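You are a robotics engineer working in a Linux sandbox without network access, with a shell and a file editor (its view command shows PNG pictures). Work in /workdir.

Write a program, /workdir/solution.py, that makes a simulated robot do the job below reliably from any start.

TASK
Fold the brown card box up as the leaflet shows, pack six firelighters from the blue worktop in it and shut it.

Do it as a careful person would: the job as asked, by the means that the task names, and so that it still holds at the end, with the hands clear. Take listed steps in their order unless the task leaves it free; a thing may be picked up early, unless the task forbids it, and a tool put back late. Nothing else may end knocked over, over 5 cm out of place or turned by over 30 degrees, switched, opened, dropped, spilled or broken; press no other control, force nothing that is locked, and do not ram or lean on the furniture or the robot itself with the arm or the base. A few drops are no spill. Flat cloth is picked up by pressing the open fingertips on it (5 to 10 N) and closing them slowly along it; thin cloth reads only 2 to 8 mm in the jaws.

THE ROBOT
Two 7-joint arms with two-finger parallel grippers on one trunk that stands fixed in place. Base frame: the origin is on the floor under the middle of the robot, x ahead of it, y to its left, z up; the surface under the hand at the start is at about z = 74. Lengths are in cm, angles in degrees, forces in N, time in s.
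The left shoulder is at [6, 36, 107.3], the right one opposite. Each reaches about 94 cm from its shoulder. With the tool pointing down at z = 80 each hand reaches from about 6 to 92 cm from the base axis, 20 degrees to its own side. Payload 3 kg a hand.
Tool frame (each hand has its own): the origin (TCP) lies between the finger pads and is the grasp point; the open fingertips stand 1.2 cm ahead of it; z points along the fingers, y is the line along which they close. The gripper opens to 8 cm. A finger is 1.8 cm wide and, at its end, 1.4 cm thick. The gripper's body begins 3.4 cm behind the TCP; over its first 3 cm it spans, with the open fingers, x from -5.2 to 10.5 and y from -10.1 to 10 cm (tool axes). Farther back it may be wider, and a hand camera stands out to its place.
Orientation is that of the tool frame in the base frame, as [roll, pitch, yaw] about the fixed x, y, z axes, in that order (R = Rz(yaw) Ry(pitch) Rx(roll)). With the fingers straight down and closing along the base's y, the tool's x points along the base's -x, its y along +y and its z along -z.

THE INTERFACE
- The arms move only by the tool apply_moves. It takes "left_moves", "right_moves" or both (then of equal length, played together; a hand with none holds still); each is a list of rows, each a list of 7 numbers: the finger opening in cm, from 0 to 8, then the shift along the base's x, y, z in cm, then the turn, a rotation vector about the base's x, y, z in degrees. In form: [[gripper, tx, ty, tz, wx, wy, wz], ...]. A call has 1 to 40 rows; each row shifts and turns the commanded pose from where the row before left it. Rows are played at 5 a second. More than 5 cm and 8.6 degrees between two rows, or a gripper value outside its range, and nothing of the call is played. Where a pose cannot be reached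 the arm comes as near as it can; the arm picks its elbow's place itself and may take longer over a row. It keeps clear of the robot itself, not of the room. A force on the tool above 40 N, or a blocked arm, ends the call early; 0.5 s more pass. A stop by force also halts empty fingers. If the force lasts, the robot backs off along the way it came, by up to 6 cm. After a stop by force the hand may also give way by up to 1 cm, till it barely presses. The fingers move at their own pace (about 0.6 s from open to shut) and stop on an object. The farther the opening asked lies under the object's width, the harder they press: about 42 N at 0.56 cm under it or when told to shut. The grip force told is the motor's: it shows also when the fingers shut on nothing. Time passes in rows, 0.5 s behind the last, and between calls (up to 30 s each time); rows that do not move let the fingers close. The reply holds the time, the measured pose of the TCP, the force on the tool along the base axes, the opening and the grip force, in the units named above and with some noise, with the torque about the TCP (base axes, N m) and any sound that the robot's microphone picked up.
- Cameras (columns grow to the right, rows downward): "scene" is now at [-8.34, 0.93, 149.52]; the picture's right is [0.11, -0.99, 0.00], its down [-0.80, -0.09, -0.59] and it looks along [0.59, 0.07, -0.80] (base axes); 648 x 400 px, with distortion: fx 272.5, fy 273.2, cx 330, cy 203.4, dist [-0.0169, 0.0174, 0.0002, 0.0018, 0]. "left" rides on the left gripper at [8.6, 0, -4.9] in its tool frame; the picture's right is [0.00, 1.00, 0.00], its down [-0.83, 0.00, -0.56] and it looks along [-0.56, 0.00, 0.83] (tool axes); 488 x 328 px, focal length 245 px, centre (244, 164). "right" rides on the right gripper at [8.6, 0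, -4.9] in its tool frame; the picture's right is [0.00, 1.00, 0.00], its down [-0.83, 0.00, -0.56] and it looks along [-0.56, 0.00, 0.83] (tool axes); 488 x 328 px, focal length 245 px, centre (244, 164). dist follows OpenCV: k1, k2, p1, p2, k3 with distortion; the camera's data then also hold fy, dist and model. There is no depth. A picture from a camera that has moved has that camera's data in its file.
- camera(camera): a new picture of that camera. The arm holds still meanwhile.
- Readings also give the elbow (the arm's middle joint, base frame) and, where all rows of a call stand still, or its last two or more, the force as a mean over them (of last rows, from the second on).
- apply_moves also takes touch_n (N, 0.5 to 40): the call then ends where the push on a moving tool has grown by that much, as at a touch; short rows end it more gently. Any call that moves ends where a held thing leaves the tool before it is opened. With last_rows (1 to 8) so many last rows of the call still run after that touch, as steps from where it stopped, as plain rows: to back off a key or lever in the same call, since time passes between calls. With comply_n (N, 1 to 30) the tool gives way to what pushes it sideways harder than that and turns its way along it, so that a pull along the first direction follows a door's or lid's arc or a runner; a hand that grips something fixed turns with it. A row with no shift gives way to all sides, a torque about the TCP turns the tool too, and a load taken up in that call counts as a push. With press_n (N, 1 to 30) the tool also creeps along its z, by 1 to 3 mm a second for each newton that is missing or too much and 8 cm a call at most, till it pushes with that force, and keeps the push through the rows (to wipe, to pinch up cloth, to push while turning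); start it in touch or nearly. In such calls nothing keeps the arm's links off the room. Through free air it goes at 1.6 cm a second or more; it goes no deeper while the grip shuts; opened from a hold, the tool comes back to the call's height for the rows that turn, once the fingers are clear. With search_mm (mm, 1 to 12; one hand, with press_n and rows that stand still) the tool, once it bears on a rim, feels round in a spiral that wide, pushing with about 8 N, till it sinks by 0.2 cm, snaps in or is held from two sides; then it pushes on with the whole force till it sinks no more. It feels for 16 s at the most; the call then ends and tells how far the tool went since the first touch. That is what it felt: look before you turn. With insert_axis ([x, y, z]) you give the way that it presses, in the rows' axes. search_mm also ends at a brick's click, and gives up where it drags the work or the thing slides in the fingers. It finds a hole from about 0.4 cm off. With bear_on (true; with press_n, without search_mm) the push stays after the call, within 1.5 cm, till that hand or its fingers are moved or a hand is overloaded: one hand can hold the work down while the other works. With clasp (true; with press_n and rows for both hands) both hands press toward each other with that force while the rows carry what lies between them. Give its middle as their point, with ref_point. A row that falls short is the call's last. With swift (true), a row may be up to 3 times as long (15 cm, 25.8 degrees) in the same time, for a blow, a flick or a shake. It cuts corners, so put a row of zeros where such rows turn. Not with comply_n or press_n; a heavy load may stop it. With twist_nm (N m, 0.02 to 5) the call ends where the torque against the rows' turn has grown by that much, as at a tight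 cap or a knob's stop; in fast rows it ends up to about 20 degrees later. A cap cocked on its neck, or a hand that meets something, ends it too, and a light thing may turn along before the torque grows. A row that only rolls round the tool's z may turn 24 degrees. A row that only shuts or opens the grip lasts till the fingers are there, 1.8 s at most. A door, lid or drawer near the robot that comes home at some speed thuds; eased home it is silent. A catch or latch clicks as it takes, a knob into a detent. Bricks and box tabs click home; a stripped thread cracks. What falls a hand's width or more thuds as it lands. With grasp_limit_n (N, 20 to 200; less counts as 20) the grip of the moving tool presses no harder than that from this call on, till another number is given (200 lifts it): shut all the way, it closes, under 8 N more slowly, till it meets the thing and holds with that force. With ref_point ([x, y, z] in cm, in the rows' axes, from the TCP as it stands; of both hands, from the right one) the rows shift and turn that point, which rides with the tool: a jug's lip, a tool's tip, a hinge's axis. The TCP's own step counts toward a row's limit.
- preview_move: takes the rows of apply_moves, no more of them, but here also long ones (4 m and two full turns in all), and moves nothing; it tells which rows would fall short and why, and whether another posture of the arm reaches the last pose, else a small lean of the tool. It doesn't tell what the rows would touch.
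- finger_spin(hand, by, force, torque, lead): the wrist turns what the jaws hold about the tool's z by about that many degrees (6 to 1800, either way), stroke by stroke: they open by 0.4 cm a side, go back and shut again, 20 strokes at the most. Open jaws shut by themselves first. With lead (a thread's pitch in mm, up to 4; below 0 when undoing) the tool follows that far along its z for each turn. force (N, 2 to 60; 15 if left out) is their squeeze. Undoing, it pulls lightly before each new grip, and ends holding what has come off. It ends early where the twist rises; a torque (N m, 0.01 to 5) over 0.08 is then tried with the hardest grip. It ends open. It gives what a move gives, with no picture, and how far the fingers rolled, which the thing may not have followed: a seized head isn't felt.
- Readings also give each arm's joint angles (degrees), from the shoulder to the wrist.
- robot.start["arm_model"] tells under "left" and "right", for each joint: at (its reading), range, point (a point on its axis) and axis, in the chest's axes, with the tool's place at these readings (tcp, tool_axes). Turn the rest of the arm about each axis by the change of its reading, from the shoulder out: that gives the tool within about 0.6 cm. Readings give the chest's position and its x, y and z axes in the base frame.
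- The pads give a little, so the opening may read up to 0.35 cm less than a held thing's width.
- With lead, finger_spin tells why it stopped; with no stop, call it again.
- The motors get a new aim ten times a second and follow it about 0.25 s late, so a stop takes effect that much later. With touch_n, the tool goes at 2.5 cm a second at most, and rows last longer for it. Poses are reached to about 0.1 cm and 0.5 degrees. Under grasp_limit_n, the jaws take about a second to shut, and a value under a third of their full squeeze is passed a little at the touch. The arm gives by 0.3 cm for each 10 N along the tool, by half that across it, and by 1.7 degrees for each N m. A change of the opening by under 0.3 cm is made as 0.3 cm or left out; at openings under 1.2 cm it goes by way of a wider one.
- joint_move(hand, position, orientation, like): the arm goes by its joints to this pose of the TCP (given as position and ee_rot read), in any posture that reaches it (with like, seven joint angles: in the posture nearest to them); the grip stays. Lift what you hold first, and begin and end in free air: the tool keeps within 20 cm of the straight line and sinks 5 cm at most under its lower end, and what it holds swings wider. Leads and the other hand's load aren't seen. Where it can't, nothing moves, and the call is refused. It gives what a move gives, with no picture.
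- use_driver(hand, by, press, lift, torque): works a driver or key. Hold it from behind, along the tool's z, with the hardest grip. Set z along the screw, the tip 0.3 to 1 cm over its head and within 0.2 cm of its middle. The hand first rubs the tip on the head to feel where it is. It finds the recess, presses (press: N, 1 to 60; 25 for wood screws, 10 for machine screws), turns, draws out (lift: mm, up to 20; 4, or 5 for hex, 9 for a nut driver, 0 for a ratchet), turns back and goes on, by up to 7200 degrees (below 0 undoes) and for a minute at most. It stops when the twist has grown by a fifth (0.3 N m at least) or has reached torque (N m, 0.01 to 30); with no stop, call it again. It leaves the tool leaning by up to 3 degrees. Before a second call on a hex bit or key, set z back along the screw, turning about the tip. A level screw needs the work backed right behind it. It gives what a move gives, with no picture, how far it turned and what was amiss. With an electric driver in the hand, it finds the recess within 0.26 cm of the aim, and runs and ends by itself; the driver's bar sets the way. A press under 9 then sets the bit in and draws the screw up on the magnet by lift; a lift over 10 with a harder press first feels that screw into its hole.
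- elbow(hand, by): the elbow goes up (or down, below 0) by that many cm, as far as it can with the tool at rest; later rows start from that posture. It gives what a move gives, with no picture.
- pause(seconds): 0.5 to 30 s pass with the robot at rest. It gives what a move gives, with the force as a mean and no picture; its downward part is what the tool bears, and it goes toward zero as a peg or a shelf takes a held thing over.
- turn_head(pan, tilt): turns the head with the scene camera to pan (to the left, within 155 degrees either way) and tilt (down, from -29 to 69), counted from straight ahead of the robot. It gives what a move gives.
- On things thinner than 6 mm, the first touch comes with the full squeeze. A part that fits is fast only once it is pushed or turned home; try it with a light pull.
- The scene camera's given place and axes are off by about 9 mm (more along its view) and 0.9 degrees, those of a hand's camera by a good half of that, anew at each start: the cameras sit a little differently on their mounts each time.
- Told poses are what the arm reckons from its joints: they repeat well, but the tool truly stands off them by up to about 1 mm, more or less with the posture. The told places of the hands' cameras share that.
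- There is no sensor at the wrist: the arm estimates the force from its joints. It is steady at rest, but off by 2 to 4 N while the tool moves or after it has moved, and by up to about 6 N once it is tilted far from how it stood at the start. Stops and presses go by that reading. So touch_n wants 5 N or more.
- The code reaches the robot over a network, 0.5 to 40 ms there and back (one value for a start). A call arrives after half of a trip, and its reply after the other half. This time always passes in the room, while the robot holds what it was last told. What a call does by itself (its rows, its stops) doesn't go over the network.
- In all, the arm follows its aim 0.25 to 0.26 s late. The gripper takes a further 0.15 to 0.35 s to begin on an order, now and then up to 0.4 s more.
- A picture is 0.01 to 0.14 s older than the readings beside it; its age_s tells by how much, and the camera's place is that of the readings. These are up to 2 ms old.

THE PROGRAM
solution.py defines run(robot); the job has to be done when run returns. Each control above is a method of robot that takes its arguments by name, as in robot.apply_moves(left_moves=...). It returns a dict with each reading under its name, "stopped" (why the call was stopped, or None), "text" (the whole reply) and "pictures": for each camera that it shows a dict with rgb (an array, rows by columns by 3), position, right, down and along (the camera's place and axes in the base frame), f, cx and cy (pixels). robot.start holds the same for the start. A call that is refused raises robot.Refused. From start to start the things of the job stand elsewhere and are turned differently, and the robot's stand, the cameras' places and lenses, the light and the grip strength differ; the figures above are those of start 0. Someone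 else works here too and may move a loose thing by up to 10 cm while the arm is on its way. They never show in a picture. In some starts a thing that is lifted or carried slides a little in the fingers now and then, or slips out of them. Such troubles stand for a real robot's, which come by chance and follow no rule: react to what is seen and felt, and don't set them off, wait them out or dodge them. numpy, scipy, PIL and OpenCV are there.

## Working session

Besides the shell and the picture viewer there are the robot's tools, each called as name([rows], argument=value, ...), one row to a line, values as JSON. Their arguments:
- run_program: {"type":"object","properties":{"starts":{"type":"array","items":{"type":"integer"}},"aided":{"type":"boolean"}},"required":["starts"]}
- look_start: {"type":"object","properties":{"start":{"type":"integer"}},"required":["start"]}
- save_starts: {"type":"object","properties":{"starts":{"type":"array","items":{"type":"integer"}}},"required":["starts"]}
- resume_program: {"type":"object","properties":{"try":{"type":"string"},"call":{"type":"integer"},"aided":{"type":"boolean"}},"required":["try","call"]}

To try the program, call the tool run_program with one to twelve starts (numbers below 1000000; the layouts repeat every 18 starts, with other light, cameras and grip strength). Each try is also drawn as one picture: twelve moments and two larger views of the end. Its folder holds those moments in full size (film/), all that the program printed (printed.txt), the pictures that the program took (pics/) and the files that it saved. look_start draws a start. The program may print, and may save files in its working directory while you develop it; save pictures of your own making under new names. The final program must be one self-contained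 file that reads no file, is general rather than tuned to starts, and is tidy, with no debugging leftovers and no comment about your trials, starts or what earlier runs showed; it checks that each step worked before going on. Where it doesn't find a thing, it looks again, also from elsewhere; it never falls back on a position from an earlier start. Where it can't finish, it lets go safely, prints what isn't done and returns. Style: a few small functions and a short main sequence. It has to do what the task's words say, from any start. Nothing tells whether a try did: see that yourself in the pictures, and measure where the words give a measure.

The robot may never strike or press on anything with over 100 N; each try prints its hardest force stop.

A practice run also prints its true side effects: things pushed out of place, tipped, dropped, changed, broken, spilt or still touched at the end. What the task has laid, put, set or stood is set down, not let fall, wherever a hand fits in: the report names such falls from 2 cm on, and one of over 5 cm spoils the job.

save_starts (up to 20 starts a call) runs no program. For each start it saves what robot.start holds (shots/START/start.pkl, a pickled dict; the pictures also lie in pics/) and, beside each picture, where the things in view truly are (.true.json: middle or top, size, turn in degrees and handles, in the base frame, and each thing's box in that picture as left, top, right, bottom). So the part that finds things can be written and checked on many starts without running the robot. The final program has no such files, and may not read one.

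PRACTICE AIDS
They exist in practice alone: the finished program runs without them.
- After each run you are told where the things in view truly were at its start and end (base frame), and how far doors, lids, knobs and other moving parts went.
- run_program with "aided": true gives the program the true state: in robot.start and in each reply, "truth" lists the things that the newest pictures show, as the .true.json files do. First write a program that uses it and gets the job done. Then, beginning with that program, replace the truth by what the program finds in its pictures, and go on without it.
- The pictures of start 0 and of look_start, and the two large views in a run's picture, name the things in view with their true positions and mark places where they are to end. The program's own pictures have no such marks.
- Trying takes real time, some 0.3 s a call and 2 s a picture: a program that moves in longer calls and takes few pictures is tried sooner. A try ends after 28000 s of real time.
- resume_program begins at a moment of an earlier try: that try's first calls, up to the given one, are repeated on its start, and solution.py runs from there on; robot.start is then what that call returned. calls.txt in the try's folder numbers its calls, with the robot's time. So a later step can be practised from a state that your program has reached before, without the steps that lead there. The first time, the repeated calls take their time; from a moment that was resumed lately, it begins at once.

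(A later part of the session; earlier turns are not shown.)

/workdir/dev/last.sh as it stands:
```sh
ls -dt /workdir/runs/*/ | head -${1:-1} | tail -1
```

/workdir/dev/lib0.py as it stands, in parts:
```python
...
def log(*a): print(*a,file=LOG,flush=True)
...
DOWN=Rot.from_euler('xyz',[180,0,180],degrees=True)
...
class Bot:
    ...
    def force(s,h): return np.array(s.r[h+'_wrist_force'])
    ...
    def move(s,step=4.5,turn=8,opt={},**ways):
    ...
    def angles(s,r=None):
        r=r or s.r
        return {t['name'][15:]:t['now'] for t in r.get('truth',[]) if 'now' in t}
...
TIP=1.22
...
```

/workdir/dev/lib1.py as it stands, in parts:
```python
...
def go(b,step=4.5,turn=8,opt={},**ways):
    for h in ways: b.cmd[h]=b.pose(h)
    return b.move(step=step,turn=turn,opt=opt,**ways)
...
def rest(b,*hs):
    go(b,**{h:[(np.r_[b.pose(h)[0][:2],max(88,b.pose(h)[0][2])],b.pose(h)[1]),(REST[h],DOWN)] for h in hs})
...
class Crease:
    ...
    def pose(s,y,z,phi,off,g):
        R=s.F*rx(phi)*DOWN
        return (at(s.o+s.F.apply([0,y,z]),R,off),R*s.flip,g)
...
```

View /workdir/start0/pics/000_scene.png

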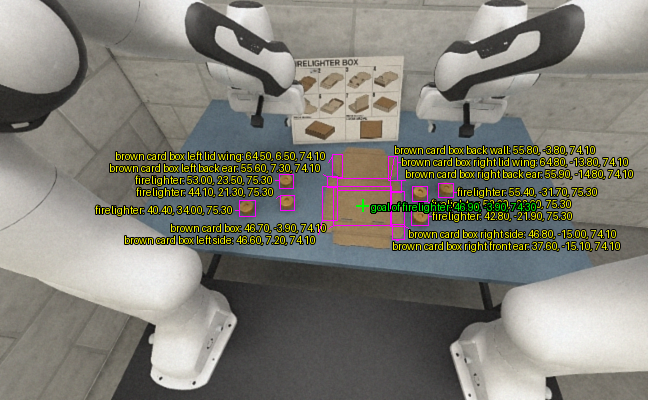

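```bash
cd /workdir; ls runs | tail -20; ls pics | head -50; cat shots/0/pics/000_scene.true.json 2>/dev/null | head -150 || ls shots/0; cat dev/e5.py; cat dev/e6.py; cat list.py list2.py
```

```text
002_start1
003_start0
004_start0
005_start0
006_start0
007_start0
008_start0
009_start0
010_start0
011_start0
012_start0
013_start0
014_start0
015_start0
016_start0
017_start0
a.png
a0.png
all0.png
all1.png
b.png
{"time_s": 0.0, "things": [{"name": "brown card box", "centre": [46.7, -3.9, 74.1], "size": [18.3, 14.3, 0.3], "yaw": -89.0, "tilt": 0, "foot_top_z": [74.0, 74.3], "box": [333, 186, 391, 225]}, {"name": "firelighter", "centre": [53.0, 23.5, 75.3], "size": [4.6, 4.5, 2.6], "yaw": 40.0, "tilt": 0, "foot_top_z": [74.0, 76.6], "box": [279, 174, 293, 188]}, {"name": "brown card box inside", "top": [46.9, -3.9, 74.3], "size": [15.6, 10.6], "yaw": -89.0}, {"name": "firelighter", "centre": [55.4, -31.7, 75.3], "size": [4.6, 4.5, 2.6], "yaw": 83.0, "tilt": 0, "foot_top_z": [74.0, 76.6], "box": [438, 183, 453, 197]}, {"name": "firelighter", "centre": [44.1, 21.3, 75.3], "size": [4.6, 4.5, 2.6], "yaw": -89.0, "tilt": 0, "foot_top_z": [74.0, 76.6], "box": [280, 195, 294, 210]}, {"name": "firelighter", "centre": [40.4, 34.0, 75.3], "size": [4.6, 4.5, 2.6], "yaw": -60.0, "tilt": 0, "foot_top_z": [74.0, 76.6], "box": [239, 200, 255, 216]}, {"name": "firelighter", "centre": [42.8, -21.9, 75.3], "size": [4.6, 4.5, 2.6], "yaw": 54.0, "tilt": 0, "foot_top_z": [74.0, 76.6], "box": [411, 209, 428, 225]}, {"name": "firelighter", "centre": [52.6, -22.6, 75.3], "size": [4.6, 4.5, 2.6], "yaw": 177.0, "tilt": 0, "foot_top_z": [74.0, 76.6], "box": [412, 186, 427, 201]}, {"name": "brown card box right back ear", "centre": [55.9, -14.8, 74.1], "handles": [[57.5, -14.4, 74.1]], "moves": "turns",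 "axis": [0.01, -1.0, 0.0], "pivot": [53.7, -15.0, 74.1], "now": 0.0, "shut_open": [90.0, 0.0], "box": [390, 180, 401, 192]}, {"name": "brown card box right side", "centre": [46.8, -15.0, 74.1], "moves": "turns", "axis": [-1.0, -0.01, 0.0], "pivot": [46.8, -13.0, 74.1], "now": 0.0, "shut_open": [90.0, 0.0], "box": [390, 191, 404, 226]}, {"name": "brown card box right lid wing", "centre": [64.8, -13.8, 74.1], "handles": [[65.7, -14.6, 74.1]], "moves": "turns", "axis": [-1.0, -0.01, 0.0], "pivot": [64.5, -12.3, 74.1], "now": 0.0, "shut_open": [90.0, 0.0], "box": [388, 156, 397, 180]}, {"name": "brown card box left back ear", "centre": [55.6, 7.3, 74.1], "handles": [[57.2, 6.5, 74.1]], "moves": "turns", "axis": [0.01, -1.0, 0.0], "pivot": [53.4, 7.4, 74.1], "now": 0.0, "shut_open": [90.0, 0.0], "box": [327, 176, 337, 187]}, {"name": "brown card box left side", "centre": [46.6, 7.2, 74.1], "moves": "turns", "axis": [1.0, 0.01, 0.0], "pivot": [46.6, 5.3, 74.1], "now": 0.0, "shut_open": [90.0, 0.0], "box": [322, 186, 337, 220]}, {"name": "brown card box left lid wing", "centre": [64.5, 6.5, 74.1], "handles": [[65.4, 7.4, 74.1]], "moves": "turns", "axis": [1.0, 0.01, 0.0], "pivot": [64.3, 5.1, 74.1], "now": 0.0, "shut_open": [90.0, 0.0], "box": [332, 154, 342, 177]}, {"name": "brown card box right front ear", "centre": [37.6, -15.1, 74.1], "handles": [[35.8, -14.7, 74.1]], "moves": "turns", "axis": [-0.01, 1.0, 0.0], "pivot": [40.0, -15.1, 74.1], "now": 0.0, "shut_open": [90.0, 0.0], "box": [392, 224, 404, 239]}, {"name": "brown card box back wall", "centre": [55.8, -3.8, 74.1], "moves": "turns", "axis": [0.01, -1.0, 0.0], "pivot": [53.9, -3.8, 74.1], "now": -0.0, "shut_open": [90.0, 0.0], "box": [337, 178, 390, 190]}]}def run(robot):
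    b=Bot(robot)
    c,a=truebox(b.r); B=rz(a)
    W=lambda u,v,z: c+B.apply([u,v,z])
    ang=lambda:b.angles()['left side']
    st=lambda:'[a%.1f g%.2f f%.0f F%.0f,%.0f]'%(ang(),b.r['left_grip_width'],b.r['left_finger_force'],*b.force('left')[1:])
    def P(v,z,phi,w,g):
        R=B*rx(phi)*DOWN
        return (at(W(0,v,z),R,[0,-w/2-1.4,TIP]),R,g)
    b.move(left=[P(8,8,-2,5,5)]); b.cam('left')
    D,zp,under=3.5,-0.7,0.3
    wc=3.92+D-1.4; w=wc+0.9; v0=9.15-D-0.5; t0=-np.degrees(0.3/(w+1.4))+0.3
    b.move(left=[P(v0,3,t0,w,w),P(v0,0.8,t0,w,w)])
    b.move(step=0.2,left=[P(v0,0.1,t0,w,w)]); log(st())
    g=wc-under; b.g['left']=g
    b.move(left=[P(v0,0.1,t0,w,g)]*3); log(st())
    w1=b.r['left_grip_width']; v0+=(w-w1)/2; w=w1
    b.move(step=0.2,left=[P(v0,zp,0.5,w,g)]); log(st())
    g=w-1.2; b.g['left']=g
    b.move(opt=dict(grasp_limit_n=20),left=[P(v0,zp,0.5,w,g)]*3); log(st())
    for phi in [4,9,15,21,27]:
        w1=b.r['left_grip_width']; v0+=(w-w1)/2; w=w1
        b.move(turn=1.5,left=[P(v0,zp,phi,w,g)]); log(phi,st(),truebox(b.r)[0][1])
        if phi>4 and ang()<4: break
    b.move(left=[P(v0,0.35,phi,w,g)]); log(st())
    b.g['left']=w+1.5
    b.move(left=[P(v0,0.8,phi,w,w+1.5)]*3); log(st())
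    b.move(left=[P(v0+1,2,phi,w,w+1.5),P(v0+1,6.0,phi,w,w+1.5),P(v0,8.0,0,w,w+1.5)]); log(st())
    if ang()<8: return
    c,a=truebox(b.r); B=rz(a)
    RR=B*rx(15)*rz(90)*DOWN; RL=B*rz(-90)*DOWN
    off=[-0.88,0,TIP]
    def rep(tag):
        p,Q=b.pose('left'); q=B.inv().apply(p+Q.apply(off)-c)
        log(tag,q[1:],'F',b.force('left')[1:],'ang',ang(),truebox(b.r)[0][:2])
    L=lambda v,z:(at(W(0,v,z),RL,off),RL,0)
    hold=lambda z:(at(W(0,-4.5,z),RR,[0.88,0,TIP]),RR,0)
    b.move(left=[L(14.5,9),L(14.5,0.5)])
    b.move(right=[hold(10),hold(1)])
    b.move(step=0.2,right=[hold(-0.6)])
    b.cam('right')
    for v,z in [(12,1.5),(11,2),(10,2.5),(9.3,2.5),(8.5,2.5),(7.8,2.5),(7,2),(6.5,1.5)]:
        b.cmd['left']=b.pose('left')
        b.move(step=0.3,left=[L(v,z)]); rep(('push',v))
        b.move(step=1,left=[L(v+2,z)]); rep('   rel')
        if ang()<5: return
    for i in range(2):
        b.r=robot.pause(seconds=20); rep('   20s')
    b.cam('right')
def run(robot):
    b=Bot(robot)
    c,a=truebox(b.r); B=rz(a)
    W=lambda u,v,z: c+B.apply([u,v,z])
    ang=lambda:b.angles()['left side']
    st=lambda:'[a%.1f g%.2f f%.0f F%.0f,%.0f y%.1f]'%(ang(),b.r['left_grip_width'],b.r['left_finger_force'],*b.force('left')[1:],truebox(b.r)[0][1])
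    def P(v,z,phi,w,g):
        R=B*rx(phi)*DOWN
        return (at(W(0,v,z),R,[0,-w/2-1.4,TIP]),R,g)
    b.move(left=[P(8,8,-2,5,5)]); b.cam('left')
    D,zp,under=4.5,-1.0,0.35
    wc=3.92+D-1.4; w=wc+0.9; v0=9.15-D-0.5; t0=-np.degrees(0.3/(w+1.4))+0.3
    b.move(left=[P(v0,3,t0,w,w),P(v0,0.8,t0,w,w)])
    b.move(step=0.2,left=[P(v0,0.1,t0,w,w)])
    g=wc-under; b.g['left']=g
    b.move(left=[P(v0,0.1,t0,w,g)]*3); log(st())
    w1=b.r['left_grip_width']; v0+=(w-w1)/2; w=w1
    b.move(step=0.2,left=[P(v0,zp,0.5,w,g)]); log(st())
    g=w-2.5; b.g['left']=g
    b.move(opt=dict(grasp_limit_n=20),left=[P(v0,zp,0.5,w,g)]*3); log(st())
    for phi in [6,12,18,24,30]:
        w=b.r['left_grip_width']
        zp-=(29-b.force('left')[2])/30
        b.move(turn=1.5,left=[P(v0,zp,phi,w,g)]); log(phi,st())
        if b.r['left_finger_force']<8: break
    w=b.r['left_grip_width']
    b.g['left']=w+0.35
    b.move(left=[P(v0,zp,phi,w,w+0.35)]*2); log(st())
    b.move(step=0.3,left=[P(v0,0.6,phi,w,w+0.35)]); log(st())
    b.g['left']=8
    b.move(left=[P(v0,2,phi,w,8)]*1); log(st())
    b.move(left=[P(v0+1,6.0,phi,w,8),P(v0,8.0,0,w,8)]); log(st())
    if ang()<30: return
    c,a=truebox(b.r); B=rz(a)
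    def G(th,s,g):
        R=B*rx(th-90)*DOWN; t=np.radians(th)
        return (W(0,9.15+s*np.cos(t),0.15+s*np.sin(t)),R,g)
    th=max(ang(),57); log('grip at',th)
    b.cmd['left']=b.pose('left')
    b.move(left=[G(th,8,3),G(th,3.6,3)]); log(st())
    b.g['left']=0
    b.move(left=[G(th,3.6,0)]*2); log(st())
    for t1 in [80,95,105,115,122]:
        b.move(turn=3,left=[G(t1,3.6,0)]); s1=st()
        b.move(turn=3,left=[G(t1-19,3.6,0)]); b.g['left']=2
        b.move(left=[G(t1-19,3.6,2)]*2); log(t1,s1,st(),b.r['left_moment']); b.g['left']=0
        b.move(left=[G(t1-19,3.6,0)]*2)
    b.g['left']=2
    b.move(left=[G(t1-19,3.6,2)]*2+[G(t1-19,8,2)]); log(st())
    for i in range(2):
        b.r=robot.pause(seconds=30); log(st())
import json
for s in range(18):
    T={}
    fl=[]
    for cam in ['scene','left','right']:
        for t in json.load(open(f'shots/{s}/pics/000_{cam}.true.json'))['things']:
            if t['name']=='firelighter':
                if t['centre'] not in [f['centre'] for f in fl]: fl.append(t)
            else: T[t['name']]=t
    b=T['brown card box']
    print(s,b['centre'],b['size'],b['yaw'],T.get('brown card box inside'),[ (f['centre'][:2]) for f in fl], fl[0]['size'])
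    print('    ',[k.replace('brown card box ','') for k in T])
import json,numpy as np
np.set_printoptions(precision=2,suppress=True)
acc={}
for s in range(18):
    T={}
    for cam in ['scene','left','right']:
        for t in json.load(open(f'shots/{s}/pics/000_{cam}.true.json'))['things']:
            T[t['name']]=t
    if 'leaflet' in T: print(s,T['leaflet'])
    b=T['brown card box']; a=np.radians(b['yaw']+90)
    R=np.array([[np.cos(a),-np.sin(a),0],[np.sin(a),np.cos(a),0],[0,0,1]]); c=np.array(b['centre']); c[2]=74
    for k,t in T.items():
        if 'pivot' in t:
            acc.setdefault(k,[]).append(np.r_[R.T@(np.array(t['centre'])-c),R.T@(np.array(t['pivot'])-c),R.T@np.array(t['axis']),t['shut_open'],t['now'], R.T@(np.array(t['handles'][0])-c) if 'handles' in t else [0,0,0]])
for k,v in sorted(acc.items()): print(k[15:].ljust(16),len(v),np.mean(v,0))
```

```bash
cd /workdir; python3 list2.py; ls runs/017_start0 runs/017_start0/pics runs/002_start1/pics runs/001*/pics runs/003*/pics; cat runs/017_start0/log.txt; cat runs/016_start0/log.txt
```

```text
13 {'name': 'leaflet', 'centre': [88.8, 7.8, 87.3], 'size': [42.0, 19.3, 26.5], 'yaw': -92.0, 'tilt': 0, 'foot_top_z': [74.0, 100.5], 'box': [256, 165, 488, 328]}
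back wall        11 [ 9.13  0.02  0.1   7.17  0.03  0.1   0.   -1.    0.   90.    0.    0.
  0.    0.    0.  ]
front wall       8 [-9.12 -0.    0.1  -7.16 -0.    0.1   0.    1.    0.   90.    0.    0.
  0.    0.    0.  ]
inner wall       4 [-13.64  -0.01   0.1  -11.71   0.     0.1   -0.     1.     0.    90.
   0.     0.   -14.76  -0.01   0.1 ]
left back ear    15 [ 9.04 11.11  0.1   6.83 11.19  0.1   0.   -1.    0.   90.    0.    0.
 10.66 10.29  0.1 ]
left front ear   11 [ -9.25  11.08   0.1   -6.83  11.16   0.1   -0.     1.     0.    90.
   0.     0.   -11.07  10.26   0.1 ]
left lid wing    9 [17.98 10.17  0.1  17.75  8.72  0.1   1.   -0.    0.   90.    0.    0.
 18.84 11.02  0.1 ]
left side        18 [ 0.01 11.13  0.1   0.    9.16  0.1   1.    0.    0.   90.    0.    0.
  0.    0.    0.  ]
lid              6 [17.74  0.06  0.1  11.05  0.03  0.1   0.   -1.    0.   90.    0.    0.
  0.    0.    0.  ]
lid flap         2 [25.9   0.14  0.1  24.39  0.12  0.1   0.   -1.    0.   90.    0.    0.
 26.7   0.1   0.1 ]
right back ear   16 [  9.05 -11.08   0.1    6.84 -11.16   0.1    0.    -1.     0.    90.
   0.     0.    10.69 -10.67   0.1 ]
right front ear  11 [ -9.25 -11.08   0.1   -6.81 -11.14   0.1    0.     1.     0.    90.
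   0.     0.   -11.06 -10.66   0.1 ]
right lid wing   11 [ 17.98 -10.14   0.1   17.76  -8.67   0.1   -1.    -0.     0.    90.
   0.     0.    18.83 -10.98   0.1 ]
right side       16 [  0.01 -11.13   0.1    0.    -9.15   0.1   -1.    -0.     0.    90.
   0.     0.     0.     0.     0.  ]
wall top         5 [-11.42   0.02   0.1  -11.06   0.03   0.1    0.     1.     0.    90.
   0.     0.     0.     0.     0.  ]
runs/002_start1/pics:
000_left.json
000_left.png
000_right.json
000_right.png
000_scene.json
000_scene.png

runs/003_start0/pics:
000_left.json
000_left.png
000_right.json
000_right.png
000_scene.json
000_scene.png
003_left.json
003_left.png
005_left.json
005_left.png
008_left.json
008_left.png
010_left.json
010_left.png
012_left.json
012_left.png
015_left.json
015_left.png
017_left.json
017_left.png
019_left.json
019_left.png
022_left.json
022_left.png
023_scene.json
023_scene.png

runs/017_start0:
calls.txt
film
film.png
log.txt
pics
printed.txt
solution.py

runs/017_start0/pics:
000_left.json
000_left.png
000_right.json
000_right.png
000_scene.json
000_scene.png
058_scene.json
058_scene.png
065_right.json
065_right.png
078_right.json
078_right.png
091_right.json
091_right.png
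drag #47 g7.99 f0 F[-3. -2. 13.] [46.7 -3.9] {}
#49 g7.99 f0 F[ 0. -2. 11.] [45.5 -4. ] {}
(array([45.4, -4. , 74. ]), 17.481993634016625)
left side pinch #54 g5.25 f2 F[-1. -0.  4.] [45.5 -4.1] {}
#55 g5.25 f2 F[-4. -7. 24.] [45.5 -4.1] {}
#56 g5.11 f17 F[-3. -6. 22.] [45.5 -4.1] {} phi 21.4 g 4.46
  6 5.24 #57 g5.03 f0 F[-4. -4. 24.] [45.6 -4. ] {}
#58 g4.62 f0 F[-0. -2. -2.] [45.5 -4. ] {}
done #60 g7.55 f0 F[ 1. -1. -0.] [45.5 -4. ] {}
left side pinch #64 g6.66 f1 F[-2. -3.  6.] [45.6 -4.1] {}
#65 g6.66 f0 F[-5. -4. 24.] [45.6 -4.1] {}
#66 g6.51 f18 F[-4. -6. 24.] [45.7 -4.1] {} phi 36.9 g 4.24
  6 6.73 #67 g6.44 f18 F[-5. -4. 22.] [45.7 -4.1] {'left side': 9.1}
  11 6.59 #68 g4.48 f1 F[-1. -8. 22.] [45.6 -3.5] {}
#69 g4.18 f0 F[-1. -1. -1.] [45.5 -3.9] {}
done #71 g6.96 f0 F[ 1. -2. -1.] [45.5 -3.9] {}
[a-0.0 g6.73 f2 F-2,6 y-4.1]
[a0.8 g6.73 f2 F5,29 y-4.1]
[a0.7 g6.70 f21 F4,27 y-4.2]
6 [a10.1 g6.66 f18 F4,28 y-4.2]
12 [a21.5 g6.55 f19 F5,26 y-4.2]
18 [a34.9 g6.29 f18 F3,26 y-4.2]
OFF 11 left [ 0.18 -0.15  1.33] 1.2
24 [a48.9 g5.77 f17 F7,34 y-4.2]
30 [a27.9 g4.11 f0 F-1,18 y-5.0]
STOP 13 stopped in row 2 (left hand): the force on the tool passed its limit at 40 N (the readings are from after the stop); the commanded pose is now the measured one
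[a27.9 g3.92 f0 F-1,7 y-5.1]
[a27.9 g4.40 f0 F0,2 y-5.5]
[a27.9 g7.99 f0 F-1,-0 y-5.5]
[a27.9 g7.99 f0 F-1,0 y-5.5]ls: cannot access 'runs/001*/pics': No such file or directory
```

```bash
cd /workdir/dev
cat > e8.py <<'E'
def kst(b,h,k):
    Fi=k.F.inv(); R=b.pose(h)[1]*k.flip.inv()
    roll=(Fi*R*DOWN.inv()).as_rotvec(degrees=True)
    w=b.r[h+'_grip_width']
    pin=Fi.apply(b.pose(h)[0]+R.apply([0,-w/2-1.4,TIP])-k.o)
    return '#%d g%.2f f%.0f F%s M%.2f roll%.1f,%.1f pin%s %s'%(b.n,w,b.r[h+'_finger_force'],Fi.apply(b.force(h)).round(0),Fi.apply(b.r[h+'_moment'])[0],roll[0],roll[1],pin[1:],{n:v for n,v in b.angles().items() if abs(v)>.3})
def run(robot):
    b=Bot(robot)
    for h,name in (('left','left side'),('right','right side')):
        k=Crease(b,h,name,0); D=4.5; w=7.0; y0=-D+0.5
        P=lambda y,z,phi,g:k.pose(y,z,phi,[0,-w/2-1.4,TIP],g)
        go(b,**{h:[P(y0,8,-3,w),P(y0,1.0,-3,w)]}); log(kst(b,h,k))
        go(b,step=0.2,**{h:[P(y0,0.6,-3,w)]}); log(kst(b,h,k))
        for z in (0.4,0.2,0,-0.3,-0.6,-0.9):
            b.move(step=0.2,**{h:[P(y0,z,-3,w)]}); log(z,kst(b,h,k))
        for phi in (-2,-1.5,-1,-.5,0,.5,1,2,3):
            b.move(step=0.2,**{h:[P(y0,z,phi,w)]}); log(phi,kst(b,h,k))
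        b.move(step=0.3,**{h:[P(y0,1,phi,w)]}); log(kst(b,h,k))
        rest(b,h)
E
cat lib0.py lib1.py e8.py > ../solution.py
```

```text
(no output)
```

run_program(starts=[0], aided=true)

```text
start 0: the program ran to its end; ended at 38 s after 38 calls; force stops 0; side effects: none; picture: runs/018_start0/film.png
truly, at the start (base frame, cm): brown card box middle [46.7, -3.9, 74.1], turned -89.0 degrees; firelighter middle [53.0, 23.5, 75.3], turned 40.0 degrees; brown card box inside top [46.9, -3.9, 74.3], turned -89.0 degrees; firelighter middle [55.4, -31.7, 75.3], turned 83.0 degrees; firelighter middle [44.1, 21.3, 75.3], turned -89.0 degrees; firelighter middle [40.4, 34.0, 75.3], turned -60.0 degrees; firelighter middle [42.8, -21.9, 75.3], turned 54.0 degrees; firelighter middle [52.6, -22.6, 75.3], turned 177.0 degrees; brown card box right back ear middle [55.9, -14.8, 74.1], turned to 0.0 degrees (shut 90.0, open 0.0); brown card box right side middle [46.8, -15.0, 74.1], turned to 0.0 degrees (shut 90.0, open 0.0); brown card box right lid wing middle [64.8, -13.8, 74.1], turned to 0.0 degrees (shut 90.0, open 0.0); brown card box left back ear middle [55.6, 7.3, 74.1], turned to 0.0 degrees (shut 90.0, open 0.0); brown card box left side middle [46.6, 7.2, 74.1], turned to 0.0 degrees (shut 90.0, open 0.0); brown card box left lid wing middle [64.5, 6.5, 74.1], turned to 0.0 degrees (shut 90.0, open 0.0); brown card box right front ear middle [37.6, -15.1, 74.1], turned to 0.0 degrees (shut 90.0, open 0.0); brown card box back wall middle [55.8, -3.8, 74.1], turned to -0.0 degrees (shut 90.0, open 0.0)
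truly, at the end (base frame, cm): brown card box middle [46.6, -3.8, 74.2], turned -89.0 degrees; firelighter middle [53.0, 23.5, 75.3], turned 40.0 degrees; brown card box inside top [46.8, -3.8, 74.3], turned -89.0 degrees; firelighter middle [55.4, -31.7, 75.3], turned 83.0 degrees; firelighter middle [44.1, 21.3, 75.3], turned -89.0 degrees; firelighter middle [40.4, 34.0, 75.3], turned -60.0 degrees; firelighter middle [42.8, -21.9, 75.3], turned 54.0 degrees; firelighter middle [52.6, -22.6, 75.3], turned 177.0 degrees; brown card box right side middle [46.8, -14.9, 74.2], turned to 0.0 degrees (shut 90.0, open 0.0); brown card box right front ear middle [37.5, -15.0, 74.2], turned to 0.0 degrees (shut 90.0, open 0.0); brown card box right back ear middle [55.8, -14.8, 74.2], turned to 0.0 degrees (shut 90.0, open 0.0); brown card box left side middle [46.5, 7.3, 74.2], turned to 0.0 degrees (shut 90.0, open 0.0); brown card box left front ear middle [37.2, 7.1, 74.2], turned to 0.0 degrees (shut 90.0, open 0.0); brown card box right lid wing middle [64.7, -13.7, 74.2], turned to 0.0 degrees (shut 90.0, open 0.0); brown card box left back ear middle [55.5, 7.4, 74.2], turned to 0.0 degrees (shut 90.0, open 0.0); brown card box front wall middle [37.5, -3.9, 74.1], turned to 0.0 degrees (shut 90.0, open 0.0)
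truly, parts that move: brown card box right back ear turns from 90 (shut) to 0 (open) degrees: 0 at the start, 0 to 0 on the way, 0 at the end; brown card box right side turns from 90 (shut) to 0 (open) degrees: 0 at the start, 0 to 0 on the way, 0 at the end; brown card box right lid wing turns from 90 (shut) to 0 (open) degrees: 0 at the start, 0 to 0 on the way, 0 at the end; brown card box left back ear turns from 90 (shut) to 0 (open) degrees: 0 at the start, 0 to 0 on the way, 0 at the end; brown card box left side turns from 90 (shut) to 0 (open) degrees: 0 at the start, 0 to 0 on the way, 0 at the end; brown card box left lid wing turns from 90 (shut) to 0 (open) degrees: 0 at the start, 0 to 0 on the way, 0 at the end; brown card box right front ear turns from 90 (shut) to 0 (open) degrees: 0 at the start, 0 to 0 on the way, 0 at the end; brown card box back wall turns from 90 (shut) to 0 (open) degrees: -0 at the start, -0 to -0 on the way, -0 at the end
```

```bash
cd /workdir; cat $(dev/last.sh)/log.txt
```

```text
#1 g6.99 f0 F[ 0. -0.  1.] M-0.05 roll-2.9,0.1 pin[-4.07  1.04] {}
#2 g6.99 f0 F[-0. -0.  0.] M-0.15 roll-2.9,0.1 pin[-3.89  0.55] {}
0.4 #3 g6.99 f0 F[ 0. -2.  5.] M0.38 roll-3.0,-0.0 pin[-3.91  0.54] {}
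0.2 #4 g6.99 f0 F[-2. -1.  9.] M0.57 roll-2.7,-0.0 pin[-3.92  0.48] {}
0 #5 g6.99 f1 F[-1. -0. 12.] M0.78 roll-2.4,-0.1 pin[-3.89  0.42] {}
-0.3 #6 g7.03 f1 F[-3.  1. 20.] M1.03 roll-2.0,-0.1 pin[-3.91  0.35] {}
-0.6 #7 g7.03 f1 F[-4.  2. 26.] M1.05 roll-1.9,-0.1 pin[-3.92  0.33] {}
OFF 8 left [0.09 0.07 1.33] 1.2
-0.9 #8 g7.03 f1 F[-7.  3. 33.] M1.13 roll-1.9,-0.2 pin[-3.92  0.33] {}
OFF 9 left [0.09 0.09 1.23] 0.6
-2 #9 g7.03 f0 F[-7.  4. 34.] M0.64 roll-1.8,-0.3 pin[-3.92  0.32] {}
-1.5 #10 g7.03 f1 F[-6.  4. 32.] M0.36 roll-1.8,-0.3 pin[-3.92  0.32] {}
-1 #11 g6.96 f0 F[-6.  4. 32.] M-0.14 roll-1.7,-0.3 pin[-3.94  0.33] {}
-0.5 #12 g6.96 f0 F[-5.  3. 28.] M-0.43 roll-1.7,-0.4 pin[-3.95  0.33] {}
0 #13 g6.96 f0 F[-6.  4. 28.] M-0.67 roll-1.7,-0.5 pin[-3.95  0.33] {}
0.5 #14 g6.92 f0 F[-6.  6. 27.] M-0.96 roll-1.4,-0.5 pin[-3.95  0.31] {}
1 #15 g6.96 f0 F[-5.  6. 27.] M-0.94 roll-0.7,-0.5 pin[-3.99  0.3 ] {}
2 #16 g6.92 f0 F[-5.  6. 26.] M-0.89 roll0.1,-0.5 pin[-3.98  0.28] {}
3 #17 g6.92 f0 F[-6.  6. 26.] M-1.03 roll1.1,-0.5 pin[-4.    0.25] {}
#18 g6.99 f0 F[ 1. -1.  1.] M0.19 roll2.9,-0.2 pin[-3.91  0.97] {}
#20 g6.99 f0 F[-1.  2.  1.] M-0.18 roll-3.0,0.2 pin[-4.02  1.03] {}
#21 g6.99 f0 F[-0.  2.  0.] M-0.05 roll-2.9,-0.4 pin[-3.94  0.57] {}
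0.4 #22 g6.99 f0 F[-1.  2.  3.] M0.05 roll-2.8,-0.3 pin[-3.94  0.46] {}
0.2 #23 g6.99 f0 F[0. 2. 8.] M0.29 roll-2.4,-0.2 pin[-3.95  0.4 ] {}
0 #24 g6.99 f0 F[ 2.  2. 10.] M0.45 roll-2.2,-0.2 pin[-3.95  0.36] {}
-0.3 #25 g6.99 f0 F[ 4.  2. 19.] M0.58 roll-1.9,-0.2 pin[-3.96  0.31] {}
-0.6 #26 g6.99 f0 F[ 6.  4. 26.] M0.62 roll-1.9,-0.1 pin[-3.97  0.3 ] {}
OFF 27 right [ 0.01 -0.    1.29] 1.2
-0.9 #27 g6.99 f0 F[ 9.  5. 34.] M0.71 roll-1.8,-0.1 pin[-3.97  0.28] {}
OFF 28 right [ 0.01 -0.02  1.2 ] 0.3
-2 #28 g6.99 f0 F[ 8.  5. 32.] M0.33 roll-1.8,0.0 pin[-3.97  0.28] {}
-1.5 #29 g6.99 f0 F[ 8.  7. 32.] M0.02 roll-1.7,0.1 pin[-3.97  0.28] {}
-1 #30 g6.88 f0 F[ 8.  4. 29.] M-0.26 roll-1.7,-0.1 pin[-3.95  0.29] {}
-0.5 #31 g6.92 f0 F[ 6.  5. 28.] M-0.66 roll-1.7,0.1 pin[-3.97  0.29] {}
0 #32 g6.96 f0 F[ 6.  6. 28.] M-0.87 roll-1.7,0.0 pin[-3.98  0.3 ] {}
0.5 #33 g6.96 f0 F[ 5.  5. 26.] M-1.05 roll-1.3,-0.0 pin[-3.98  0.28] {}
1 #34 g6.96 f0 F[ 5.  6. 26.] M-1.13 roll-0.7,0.1 pin[-3.97  0.26] {}
2 #35 g6.96 f0 F[ 5.  6. 24.] M-1.17 roll0.1,0.1 pin[-3.98  0.24] {}
3 #36 g6.92 f0 F[ 6.  5. 22.] M-0.98 roll1.1,0.1 pin[-3.96  0.22] {}
#37 g6.99 f0 F[ 0.  2. -1.] M-0.12 roll3.0,-0.3 pin[-3.92  0.97] {}
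```

```bash
cd /workdir/dev; cat > a_base.py <<'E'
import numpy as np, cv2
from scipy.spatial.transform import Rotation as Rot
np.set_printoptions(precision=2,suppress=True,linewidth=200)
LOG=open('log.txt','w')
def log(*a): print(*a,file=LOG,flush=True)
def rx(a): return Rot.from_euler('x',a,degrees=True)
def ry(a): return Rot.from_euler('y',a,degrees=True)
def rz(a): return Rot.from_euler('z',a,degrees=True)
def sin(a): return np.sin(np.radians(a))
def cos(a): return np.cos(np.radians(a))
def wrap(a,n=360): return (a+n/2)%n-n/2
DOWN=ry(180)
HANDS=('left','right'); SIGN={'left':1,'right':-1}; OTHER={'left':'right','right':'left'}
TIP=1.22; FINGER=1.4; CARD=0.3; TABLE=74.0
class Bot:
    def __init__(s,robot):
        s.robot=robot; s.g={}; s.cmd={}; s.n=0; s.A={}; s.take(robot.start)
        for h in HANDS:
            s.cmd[h]=s.pose(h); s.g[h]=float(np.clip(round(s.r[h+'_grip_width'],1),0,8))
    def take(s,r):
        s.r=r; s.truth=r.get('truth',[]); s.A.update({t['name'][15:]:t['now'] for t in s.truth if 'now' in t})
        s.live={t['name'][15:]:t['now'] for t in s.truth if 'now' in t}
    def pose(s,h):
        return np.array(s.r[h+'_position'],float), Rot.from_euler('xyz',s.r[h+'_ee_rot'],degrees=True)
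    def force(s,h): return np.array(s.r[h+'_wrist_force'])
    def width(s,h): return s.r[h+'_grip_width']
    def squeeze(s,h): return s.r[h+'_finger_force']
    def rows(s,h,way,step,turn):
        p,R=s.cmd[h]; g=s.g[h]; out=[]
        for q,Q,*gg in way:
            q=np.array(q,float); d=q-p; w=(Q*R.inv()).as_rotvec(degrees=True)
            n=int(max(np.linalg.norm(d)/step,np.linalg.norm(w)/turn)-1e-6)+1
            g=gg[0] if gg else g
            out+=[[g,*(d/n),*(w/n)]]*n
            p,R=q,Q
        return out,(p,R),g
    def move(s,step=4.5,turn=8,opt={},**ways):
        rows={}
        for h,w in ways.items(): rows[h],s.cmd[h],s.g[h]=s.rows(h,w,step,turn)
        n=max(map(len,rows.values()))
        for h in rows: rows[h]+=[[s.g[h],0,0,0,0,0,0]]*(n-len(rows[h]))
        for i in range(0,n,40):
            s.take(s.robot.apply_moves(**{h+'_moves':[[float(x) for x in r] for r in rows[h][i:i+40]] for h in rows},**opt)); s.n+=1
            if s.r['stopped']:
                for h in rows: s.cmd[h]=s.pose(h)
                if 'touch_n' not in opt: log('STOP',s.n,s.r['stopped'][:110])
                return s.r['stopped']
        for h in rows:
            e=s.pose(h)[0]-s.cmd[h][0]; a=(s.pose(h)[1]*s.cmd[h][1].inv()).magnitude()*57.3
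            if np.linalg.norm(e)>1.6 or a>3: log('OFF',s.n,h,e,round(a,1))
    def go(s,step=4.5,turn=8,opt={},**ways):
        for h in ways: s.cmd[h]=s.pose(h)
        return s.move(step=step,turn=turn,opt=opt,**ways)
    def grip(s,h,g,n=2,**opt):
        return s.move(opt=opt,**{h:[(*s.cmd[h],float(np.clip(g,0,8)))]*n})
    def shift(s,h,d,step=1,**opt):
        return s.move(step=step,opt=opt,**{h:[(s.cmd[h][0]+d,s.cmd[h][1])]})
    def cam(s,c):
        r=s.robot.camera(camera=c); s.n+=1; s.take({**s.r,**r}); return r['pictures'][c]
class Frame:
    def __init__(s,o,R): s.o=np.array(o,float); s.R=R
    def __call__(s,*p): return s.o+s.R.apply(p)
    def sub(s,p,R=Rot.identity()): return Frame(s(*p),s.R*R)
    def local(s,p): return s.R.inv().apply(np.array(p)-s.o)
def put(point,R,off=(0,0,0),g=None):
    p=np.array(point,float)-R.apply(off)
    return (p,R) if g is None else (p,R,float(np.clip(g,0,8)))
E
cat > b_truth.py <<'E'
def box(b):
    t=[t for t in b.truth if t['name']=='brown card box'][0]
    c=np.array([*t['centre'][:2],TABLE]); a=t['yaw']+90
    REF={'left side':(0,9.15),'right side':(0,-9.15),'front wall':(-7.16,0),'back wall':(7.17,0),'lid':(11.05,0)}
    d=[wrap(np.degrees(np.arctan2(*(np.array(t['pivot'])-c)[1::-1])-np.arctan2(*REF[t['name'][15:]][::-1]))-a) for t in b.truth if t['name'][15:] in REF]
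    a+=float(np.clip(np.mean(d),-.5,.5)) if d else 0
    F=Frame(c,rz(a)); F.yaw=a; return F
def lighters(b): return [np.array(t['centre']) for t in b.truth if t['name']=='firelighter']
def st(b,h,k=None):
    F=b.force(h) if k is None else k.R.inv().apply(b.force(h))
    t=[t for t in b.truth if t['name']=='brown card box']
    return '#%d g%.2f f%.0f F%s %s %s'%(b.n,b.width(h),b.squeeze(h),F.round(0),[*t[0]['centre'],t[0]['yaw']+90] if t else '',{k.replace('left ','L').replace('right ','R'):round(v) for k,v in b.live.items() if abs(v)>1.5})
E
cat > c_ops.py <<'E'
CREASE={'left side':((0,9.15),90,3.92),'right side':((0,-9.15),-90,3.92),'left lid wing':((19,8.7),90,2.9),'right lid wing':((19,-8.7),-90,2.9),
        'lid flap':((24.39,0),0,3.0)}
def rest(b,*hs):
    b.go(**{h:[(np.r_[b.pose(h)[0][:2],max(88,b.pose(h)[0][2])],b.pose(h)[1]),([45,36*SIGN[h],100],DOWN)] for h in hs})
def carry(b,h,src,dst,yaw=0,yaw2=0,z2=0):
    R=rz(yaw)*DOWN; R2=rz(yaw2)*DOWN
    b.go(**{h:[([*src,83],R,7.5)]}); b.go(step=2,**{h:[([*src,75.6],R,7.5)]})
    b.grip(h,0,grasp_limit_n=20)
    b.go(**{h:[([*src,81],R),([*dst,81],R2),([*dst,78],R2)]}); b.go(step=1,**{h:[([*dst,75.65+z2],R2)]})
    b.grip(h,5.3); b.go(**{h:[([*dst,84],R2)]})
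def park(b):
    fl=[f[:2] for f in lighters(b)]
    for h in HANDS:
        sg=SIGN[h]
        for i,f in enumerate(sorted([f for f in fl if f[1]*sg>0],key=lambda f:-abs(f[1]))):
            carry(b,h,f,[42+9*i,sg*45])
        rest(b,h)
class Crease(Frame):
    "y outward, z up, origin on the table under the hinge"
    def __init__(s,B,name,prefer):
        (u,v),out,s.L=CREASE[name]
        Frame.__init__(s,B(u,v,0),B.R*rz(out-90))
        s.flip=rz(180) if abs(wrap(B.yaw+out-90-prefer))>90 else rz(0)
    def pose(s,y,z,phi,off,g):
        p,R,g=put(s(0,y,z),s.R*rx(phi)*DOWN,off,g)
        return p,R*s.flip,g
def lever(b,h,k,th0,th1,D,press=25):
    L=k.L
    edge=lambda th:np.array([D+L*cos(th)+0.15*sin(th),L*sin(th)-0.15*cos(th)-0.15])
    P=lambda y,z,phi,w,g:k.pose(y,z,phi,[0,-w/2-FINGER,TIP],g)
    e0=edge(th0); low=e0[1]<0.5
    wc=e0[0]-FINGER; w=min(8,wc+1.0); y0=-D-(w-wc)/2
    t0=-np.degrees(CARD/(w+FINGER)) if low else max(0,np.degrees((e0[1]-1.4)/e0[0]))
    b.go(**{h:[P(y0,8,t0,w,w),P(y0,1.2,t0,w,w)]})
    b.go(step=0.25,**{h:[P(y0,0.1,t0,w,w)]})
    g=wc-0.35; b.grip(h,g,3); log(' pinch',st(b,h,k))
    w1=b.width(h); y0+=(w-w1)/2-0.25; w=w1; t1=t0+(1.8 if low else 1.7); z=0.3-press/23
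    b.move(step=0.25,**{h:[P(y0,z,t1,w,g)]}); log(' press',st(b,h,k))
    up=e0[1]-e0[0]*np.radians(t0)
    span=lambda th:np.sqrt(edge(th)@edge(th)-up**2)
    roll=lambda th:np.degrees(np.arctan2(*edge(th)[::-1])-np.arctan2(up,span(th)))+1.8
    g=span(th1)-FINGER-0.5
    z-=np.clip((press-b.force(h)[2])/25,-.4,.4)
    b.move(opt=dict(grasp_limit_n=20),**{h:[P(y0,z,t1,w,g)]*3}); log(' tight',st(b,h,k),'phi %.1f g %.2f'%(roll(th1),g))
    n=int((th1-th0)/15)+1
    for th in np.linspace(th0,th1,n+1)[1:]:
        phi=roll(th); w=span(th)-FINGER-0.2; y0-=0.1
        z-=np.clip((press-b.force(h)[2])/30,-.3,.3)
        b.move(turn=2,**{h:[P(y0,z,phi,w,g)]}); log('   %d %d %.2f'%(th,phi,w),st(b,h,k))
        if b.squeeze(h)<6: break
    w=b.width(h)
    if b.squeeze(h)>6: b.grip(h,w+0.35,2); w=b.width(h)
    b.move(step=0.3,**{h:[P(y0,0.6,phi,w,b.g[h])]})
    b.grip(h,w+2.5,2)
    b.go(**{h:[P(y0+1,7,phi,w,b.g[h]),P(y0+1,8,0,w,b.g[h])]}); log(' done',st(b,h,k))
def bend(b,h,k,th0,th1,back=22):
    s=k.L-0.3
    G=lambda th,s,g:k.pose(s*cos(th),0.15+s*sin(th),th-90,[0,0,0],g)
    th=max(th0,65)
    b.go(**{h:[G(th,9,3)]}); b.go(step=1.5,**{h:[G(th,s,3)]})
    b.grip(h,0,grasp_limit_n=200); log(' grip',st(b,h,k))
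    b.move(turn=3,**{h:[G(t,s,0) for t in np.linspace(th,th1,8)[1:]]}); log('  ',th1,st(b,h,k))
    b.move(turn=3,**{h:[G(t,s,0) for t in np.linspace(th1,th1-back,4)[1:]]})
    b.grip(h,2.5); b.go(**{h:[G(th1-back,9,2.5)]}); log(' done',st(b,h,k))
def fold(b,h,name,goal,prefer=0):
    for i in range(5):
        b.cam(h); th=b.live.get(name); log(name,th)
        if th is None: th=b.A.get(name,0)
        k=Crease(box(b),name,prefer)
        if th<14: lever(b,h,k,th,42 if k.L>3.5 else 48,4.0 if k.L>3.5 else 3.8)
        elif th<50: lever(b,h,k,th,92,4.5 if k.L>3.5 else 4)
        elif abs(th-goal)>3: bend(b,h,k,th,goal+24)
        else: break
E
cat > e9.py <<'E'
def run(robot):
    b=Bot(robot)
    park(b)
    for h,name,goal in (('left','left side',90),('right','right side',90),('left','left lid wing',95),('right','right lid wing',95),('right','lid flap',100)):
        k=Crease(box(b),name,90 if 'flap' in name else 0)
        b.go(**{h:[k.pose(0,14,0,[0,0,0],8)]})
        fold(b,h,name,goal,90 if 'flap' in name else 0)
        rest(b,h); b.cam('scene')
E
cat > mk.sh <<'E'
#!/bin/sh
cd /workdir/dev; cat a_base.py b_truth.py c_ops.py "$@" > ../solution.py; python3 -m py_compile ../solution.py
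E
chmod +x mk.sh; ./mk.sh e9.py
```

```text
(no output)
```

run_program(starts=[0], aided=true)

```text
start 0: the program ran to its end; ended at 528 s after 348 calls; force stops 9, the hardest at 40 N; side effects: none; picture: runs/019_start0/film.png
truly, at the start (base frame, cm): brown card box middle [46.7, -3.9, 74.1], turned -89.0 degrees; firelighter middle [53.0, 23.5, 75.3], turned 40.0 degrees; brown card box inside top [46.9, -3.9, 74.3], turned -89.0 degrees; firelighter middle [55.4, -31.7, 75.3], turned 83.0 degrees; firelighter middle [44.1, 21.3, 75.3], turned -89.0 degrees; firelighter middle [40.4, 34.0, 75.3], turned -60.0 degrees; firelighter middle [42.8, -21.9, 75.3], turned 54.0 degrees; firelighter middle [52.6, -22.6, 75.3], turned 177.0 degrees; brown card box right back ear middle [55.9, -14.8, 74.1], turned to 0.0 degrees (shut 90.0, open 0.0); brown card box right side middle [46.8, -15.0, 74.1], turned to 0.0 degrees (shut 90.0, open 0.0); brown card box right lid wing middle [64.8, -13.8, 74.1], turned to 0.0 degrees (shut 90.0, open 0.0); brown card box left back ear middle [55.6, 7.3, 74.1], turned to 0.0 degrees (shut 90.0, open 0.0); brown card box left side middle [46.6, 7.2, 74.1], turned to 0.0 degrees (shut 90.0, open 0.0); brown card box left lid wing middle [64.5, 6.5, 74.1], turned to 0.0 degrees (shut 90.0, open 0.0); brown card box right front ear middle [37.6, -15.1, 74.1], turned to 0.0 degrees (shut 90.0, open 0.0); brown card box back wall middle [55.8, -3.8, 74.1], turned to -0.0 degrees (shut 90.0, open 0.0)
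truly, at the end (base frame, cm): brown card box middle [36.2, -4.1, 74.2], turned -88.0 degrees; firelighter middle [41.9, 45.0, 75.3], turned -60.0 degrees; brown card box inside top [36.4, -4.1, 74.3], turned -88.0 degrees; firelighter middle [51.0, 44.9, 75.3], turned 39.0 degrees; firelighter middle [60.0, 45.0, 75.3], turned -89.0 degrees; firelighter middle [42.0, -45.0, 75.3], turned 83.0 degrees; firelighter middle [51.0, -44.9, 75.3], turned 177.0 degrees; firelighter middle [60.0, -45.0, 75.3], turned 54.0 degrees; brown card box right back ear middle [45.6, -14.9, 74.2], turned to 0.1 degrees (shut 90.0, open 0.0); brown card box right side middle [36.5, -15.2, 74.2], turned to 2.4 degrees (shut 90.0, open 0.0); brown card box right lid wing middle [54.5, -13.5, 74.9], turned to 30.4 degrees (shut 90.0, open 0.0); brown card box right front ear middle [27.3, -15.5, 74.2], turned to 0.0 degrees (shut 90.0, open 0.0); brown card box left back ear middle [44.9, 7.2, 74.2], turned to 0.1 degrees (shut 90.0, open 0.0); brown card box left lid wing middle [53.9, 6.4, 74.8], turned to 25.2 degrees (shut 90.0, open 0.0); brown card box left side middle [35.9, 7.0, 74.2], turned to 0.6 degrees (shut 90.0, open 0.0); brown card box back wall middle [45.3, -3.8, 74.2], turned to -0.0 degrees (shut 90.0, open 0.0)
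truly, parts that move: brown card box right back ear turns from 90 (shut) to 0 (open) degrees: 0 at the start, 0 to 0.1 on the way, 0.1 at the end; brown card box right side turns from 90 (shut) to 0 (open) degrees: 0 at the start, 0 to 11.9 on the way, 2.4 at the end; brown card box right lid wing turns from 90 (shut) to 0 (open) degrees: 0 at the start, 0 to 62.2 on the way, 30.4 at the end; brown card box left back ear turns from 90 (shut) to 0 (open) degrees: 0 at the start, 0 to 0.1 on the way, 0.1 at the end; brown card box left side turns from 90 (shut) to 0 (open) degrees: 0 at the start, 0 to 11.7 on the way, 0.6 at the end; brown card box left lid wing turns from 90 (shut) to 0 (open) degrees: 0 at the start, 0 to 53.3 on the way, 25.2 at the end; brown card box right front ear turns from 90 (shut) to 0 (open) degrees: 0 at the start, 0 to 0.1 on the way, 0 at the end; brown card box back wall turns from 90 (shut) to 0 (open) degrees: -0 at the start, -0.2 to 0.1 on the way, -0 at the end
```

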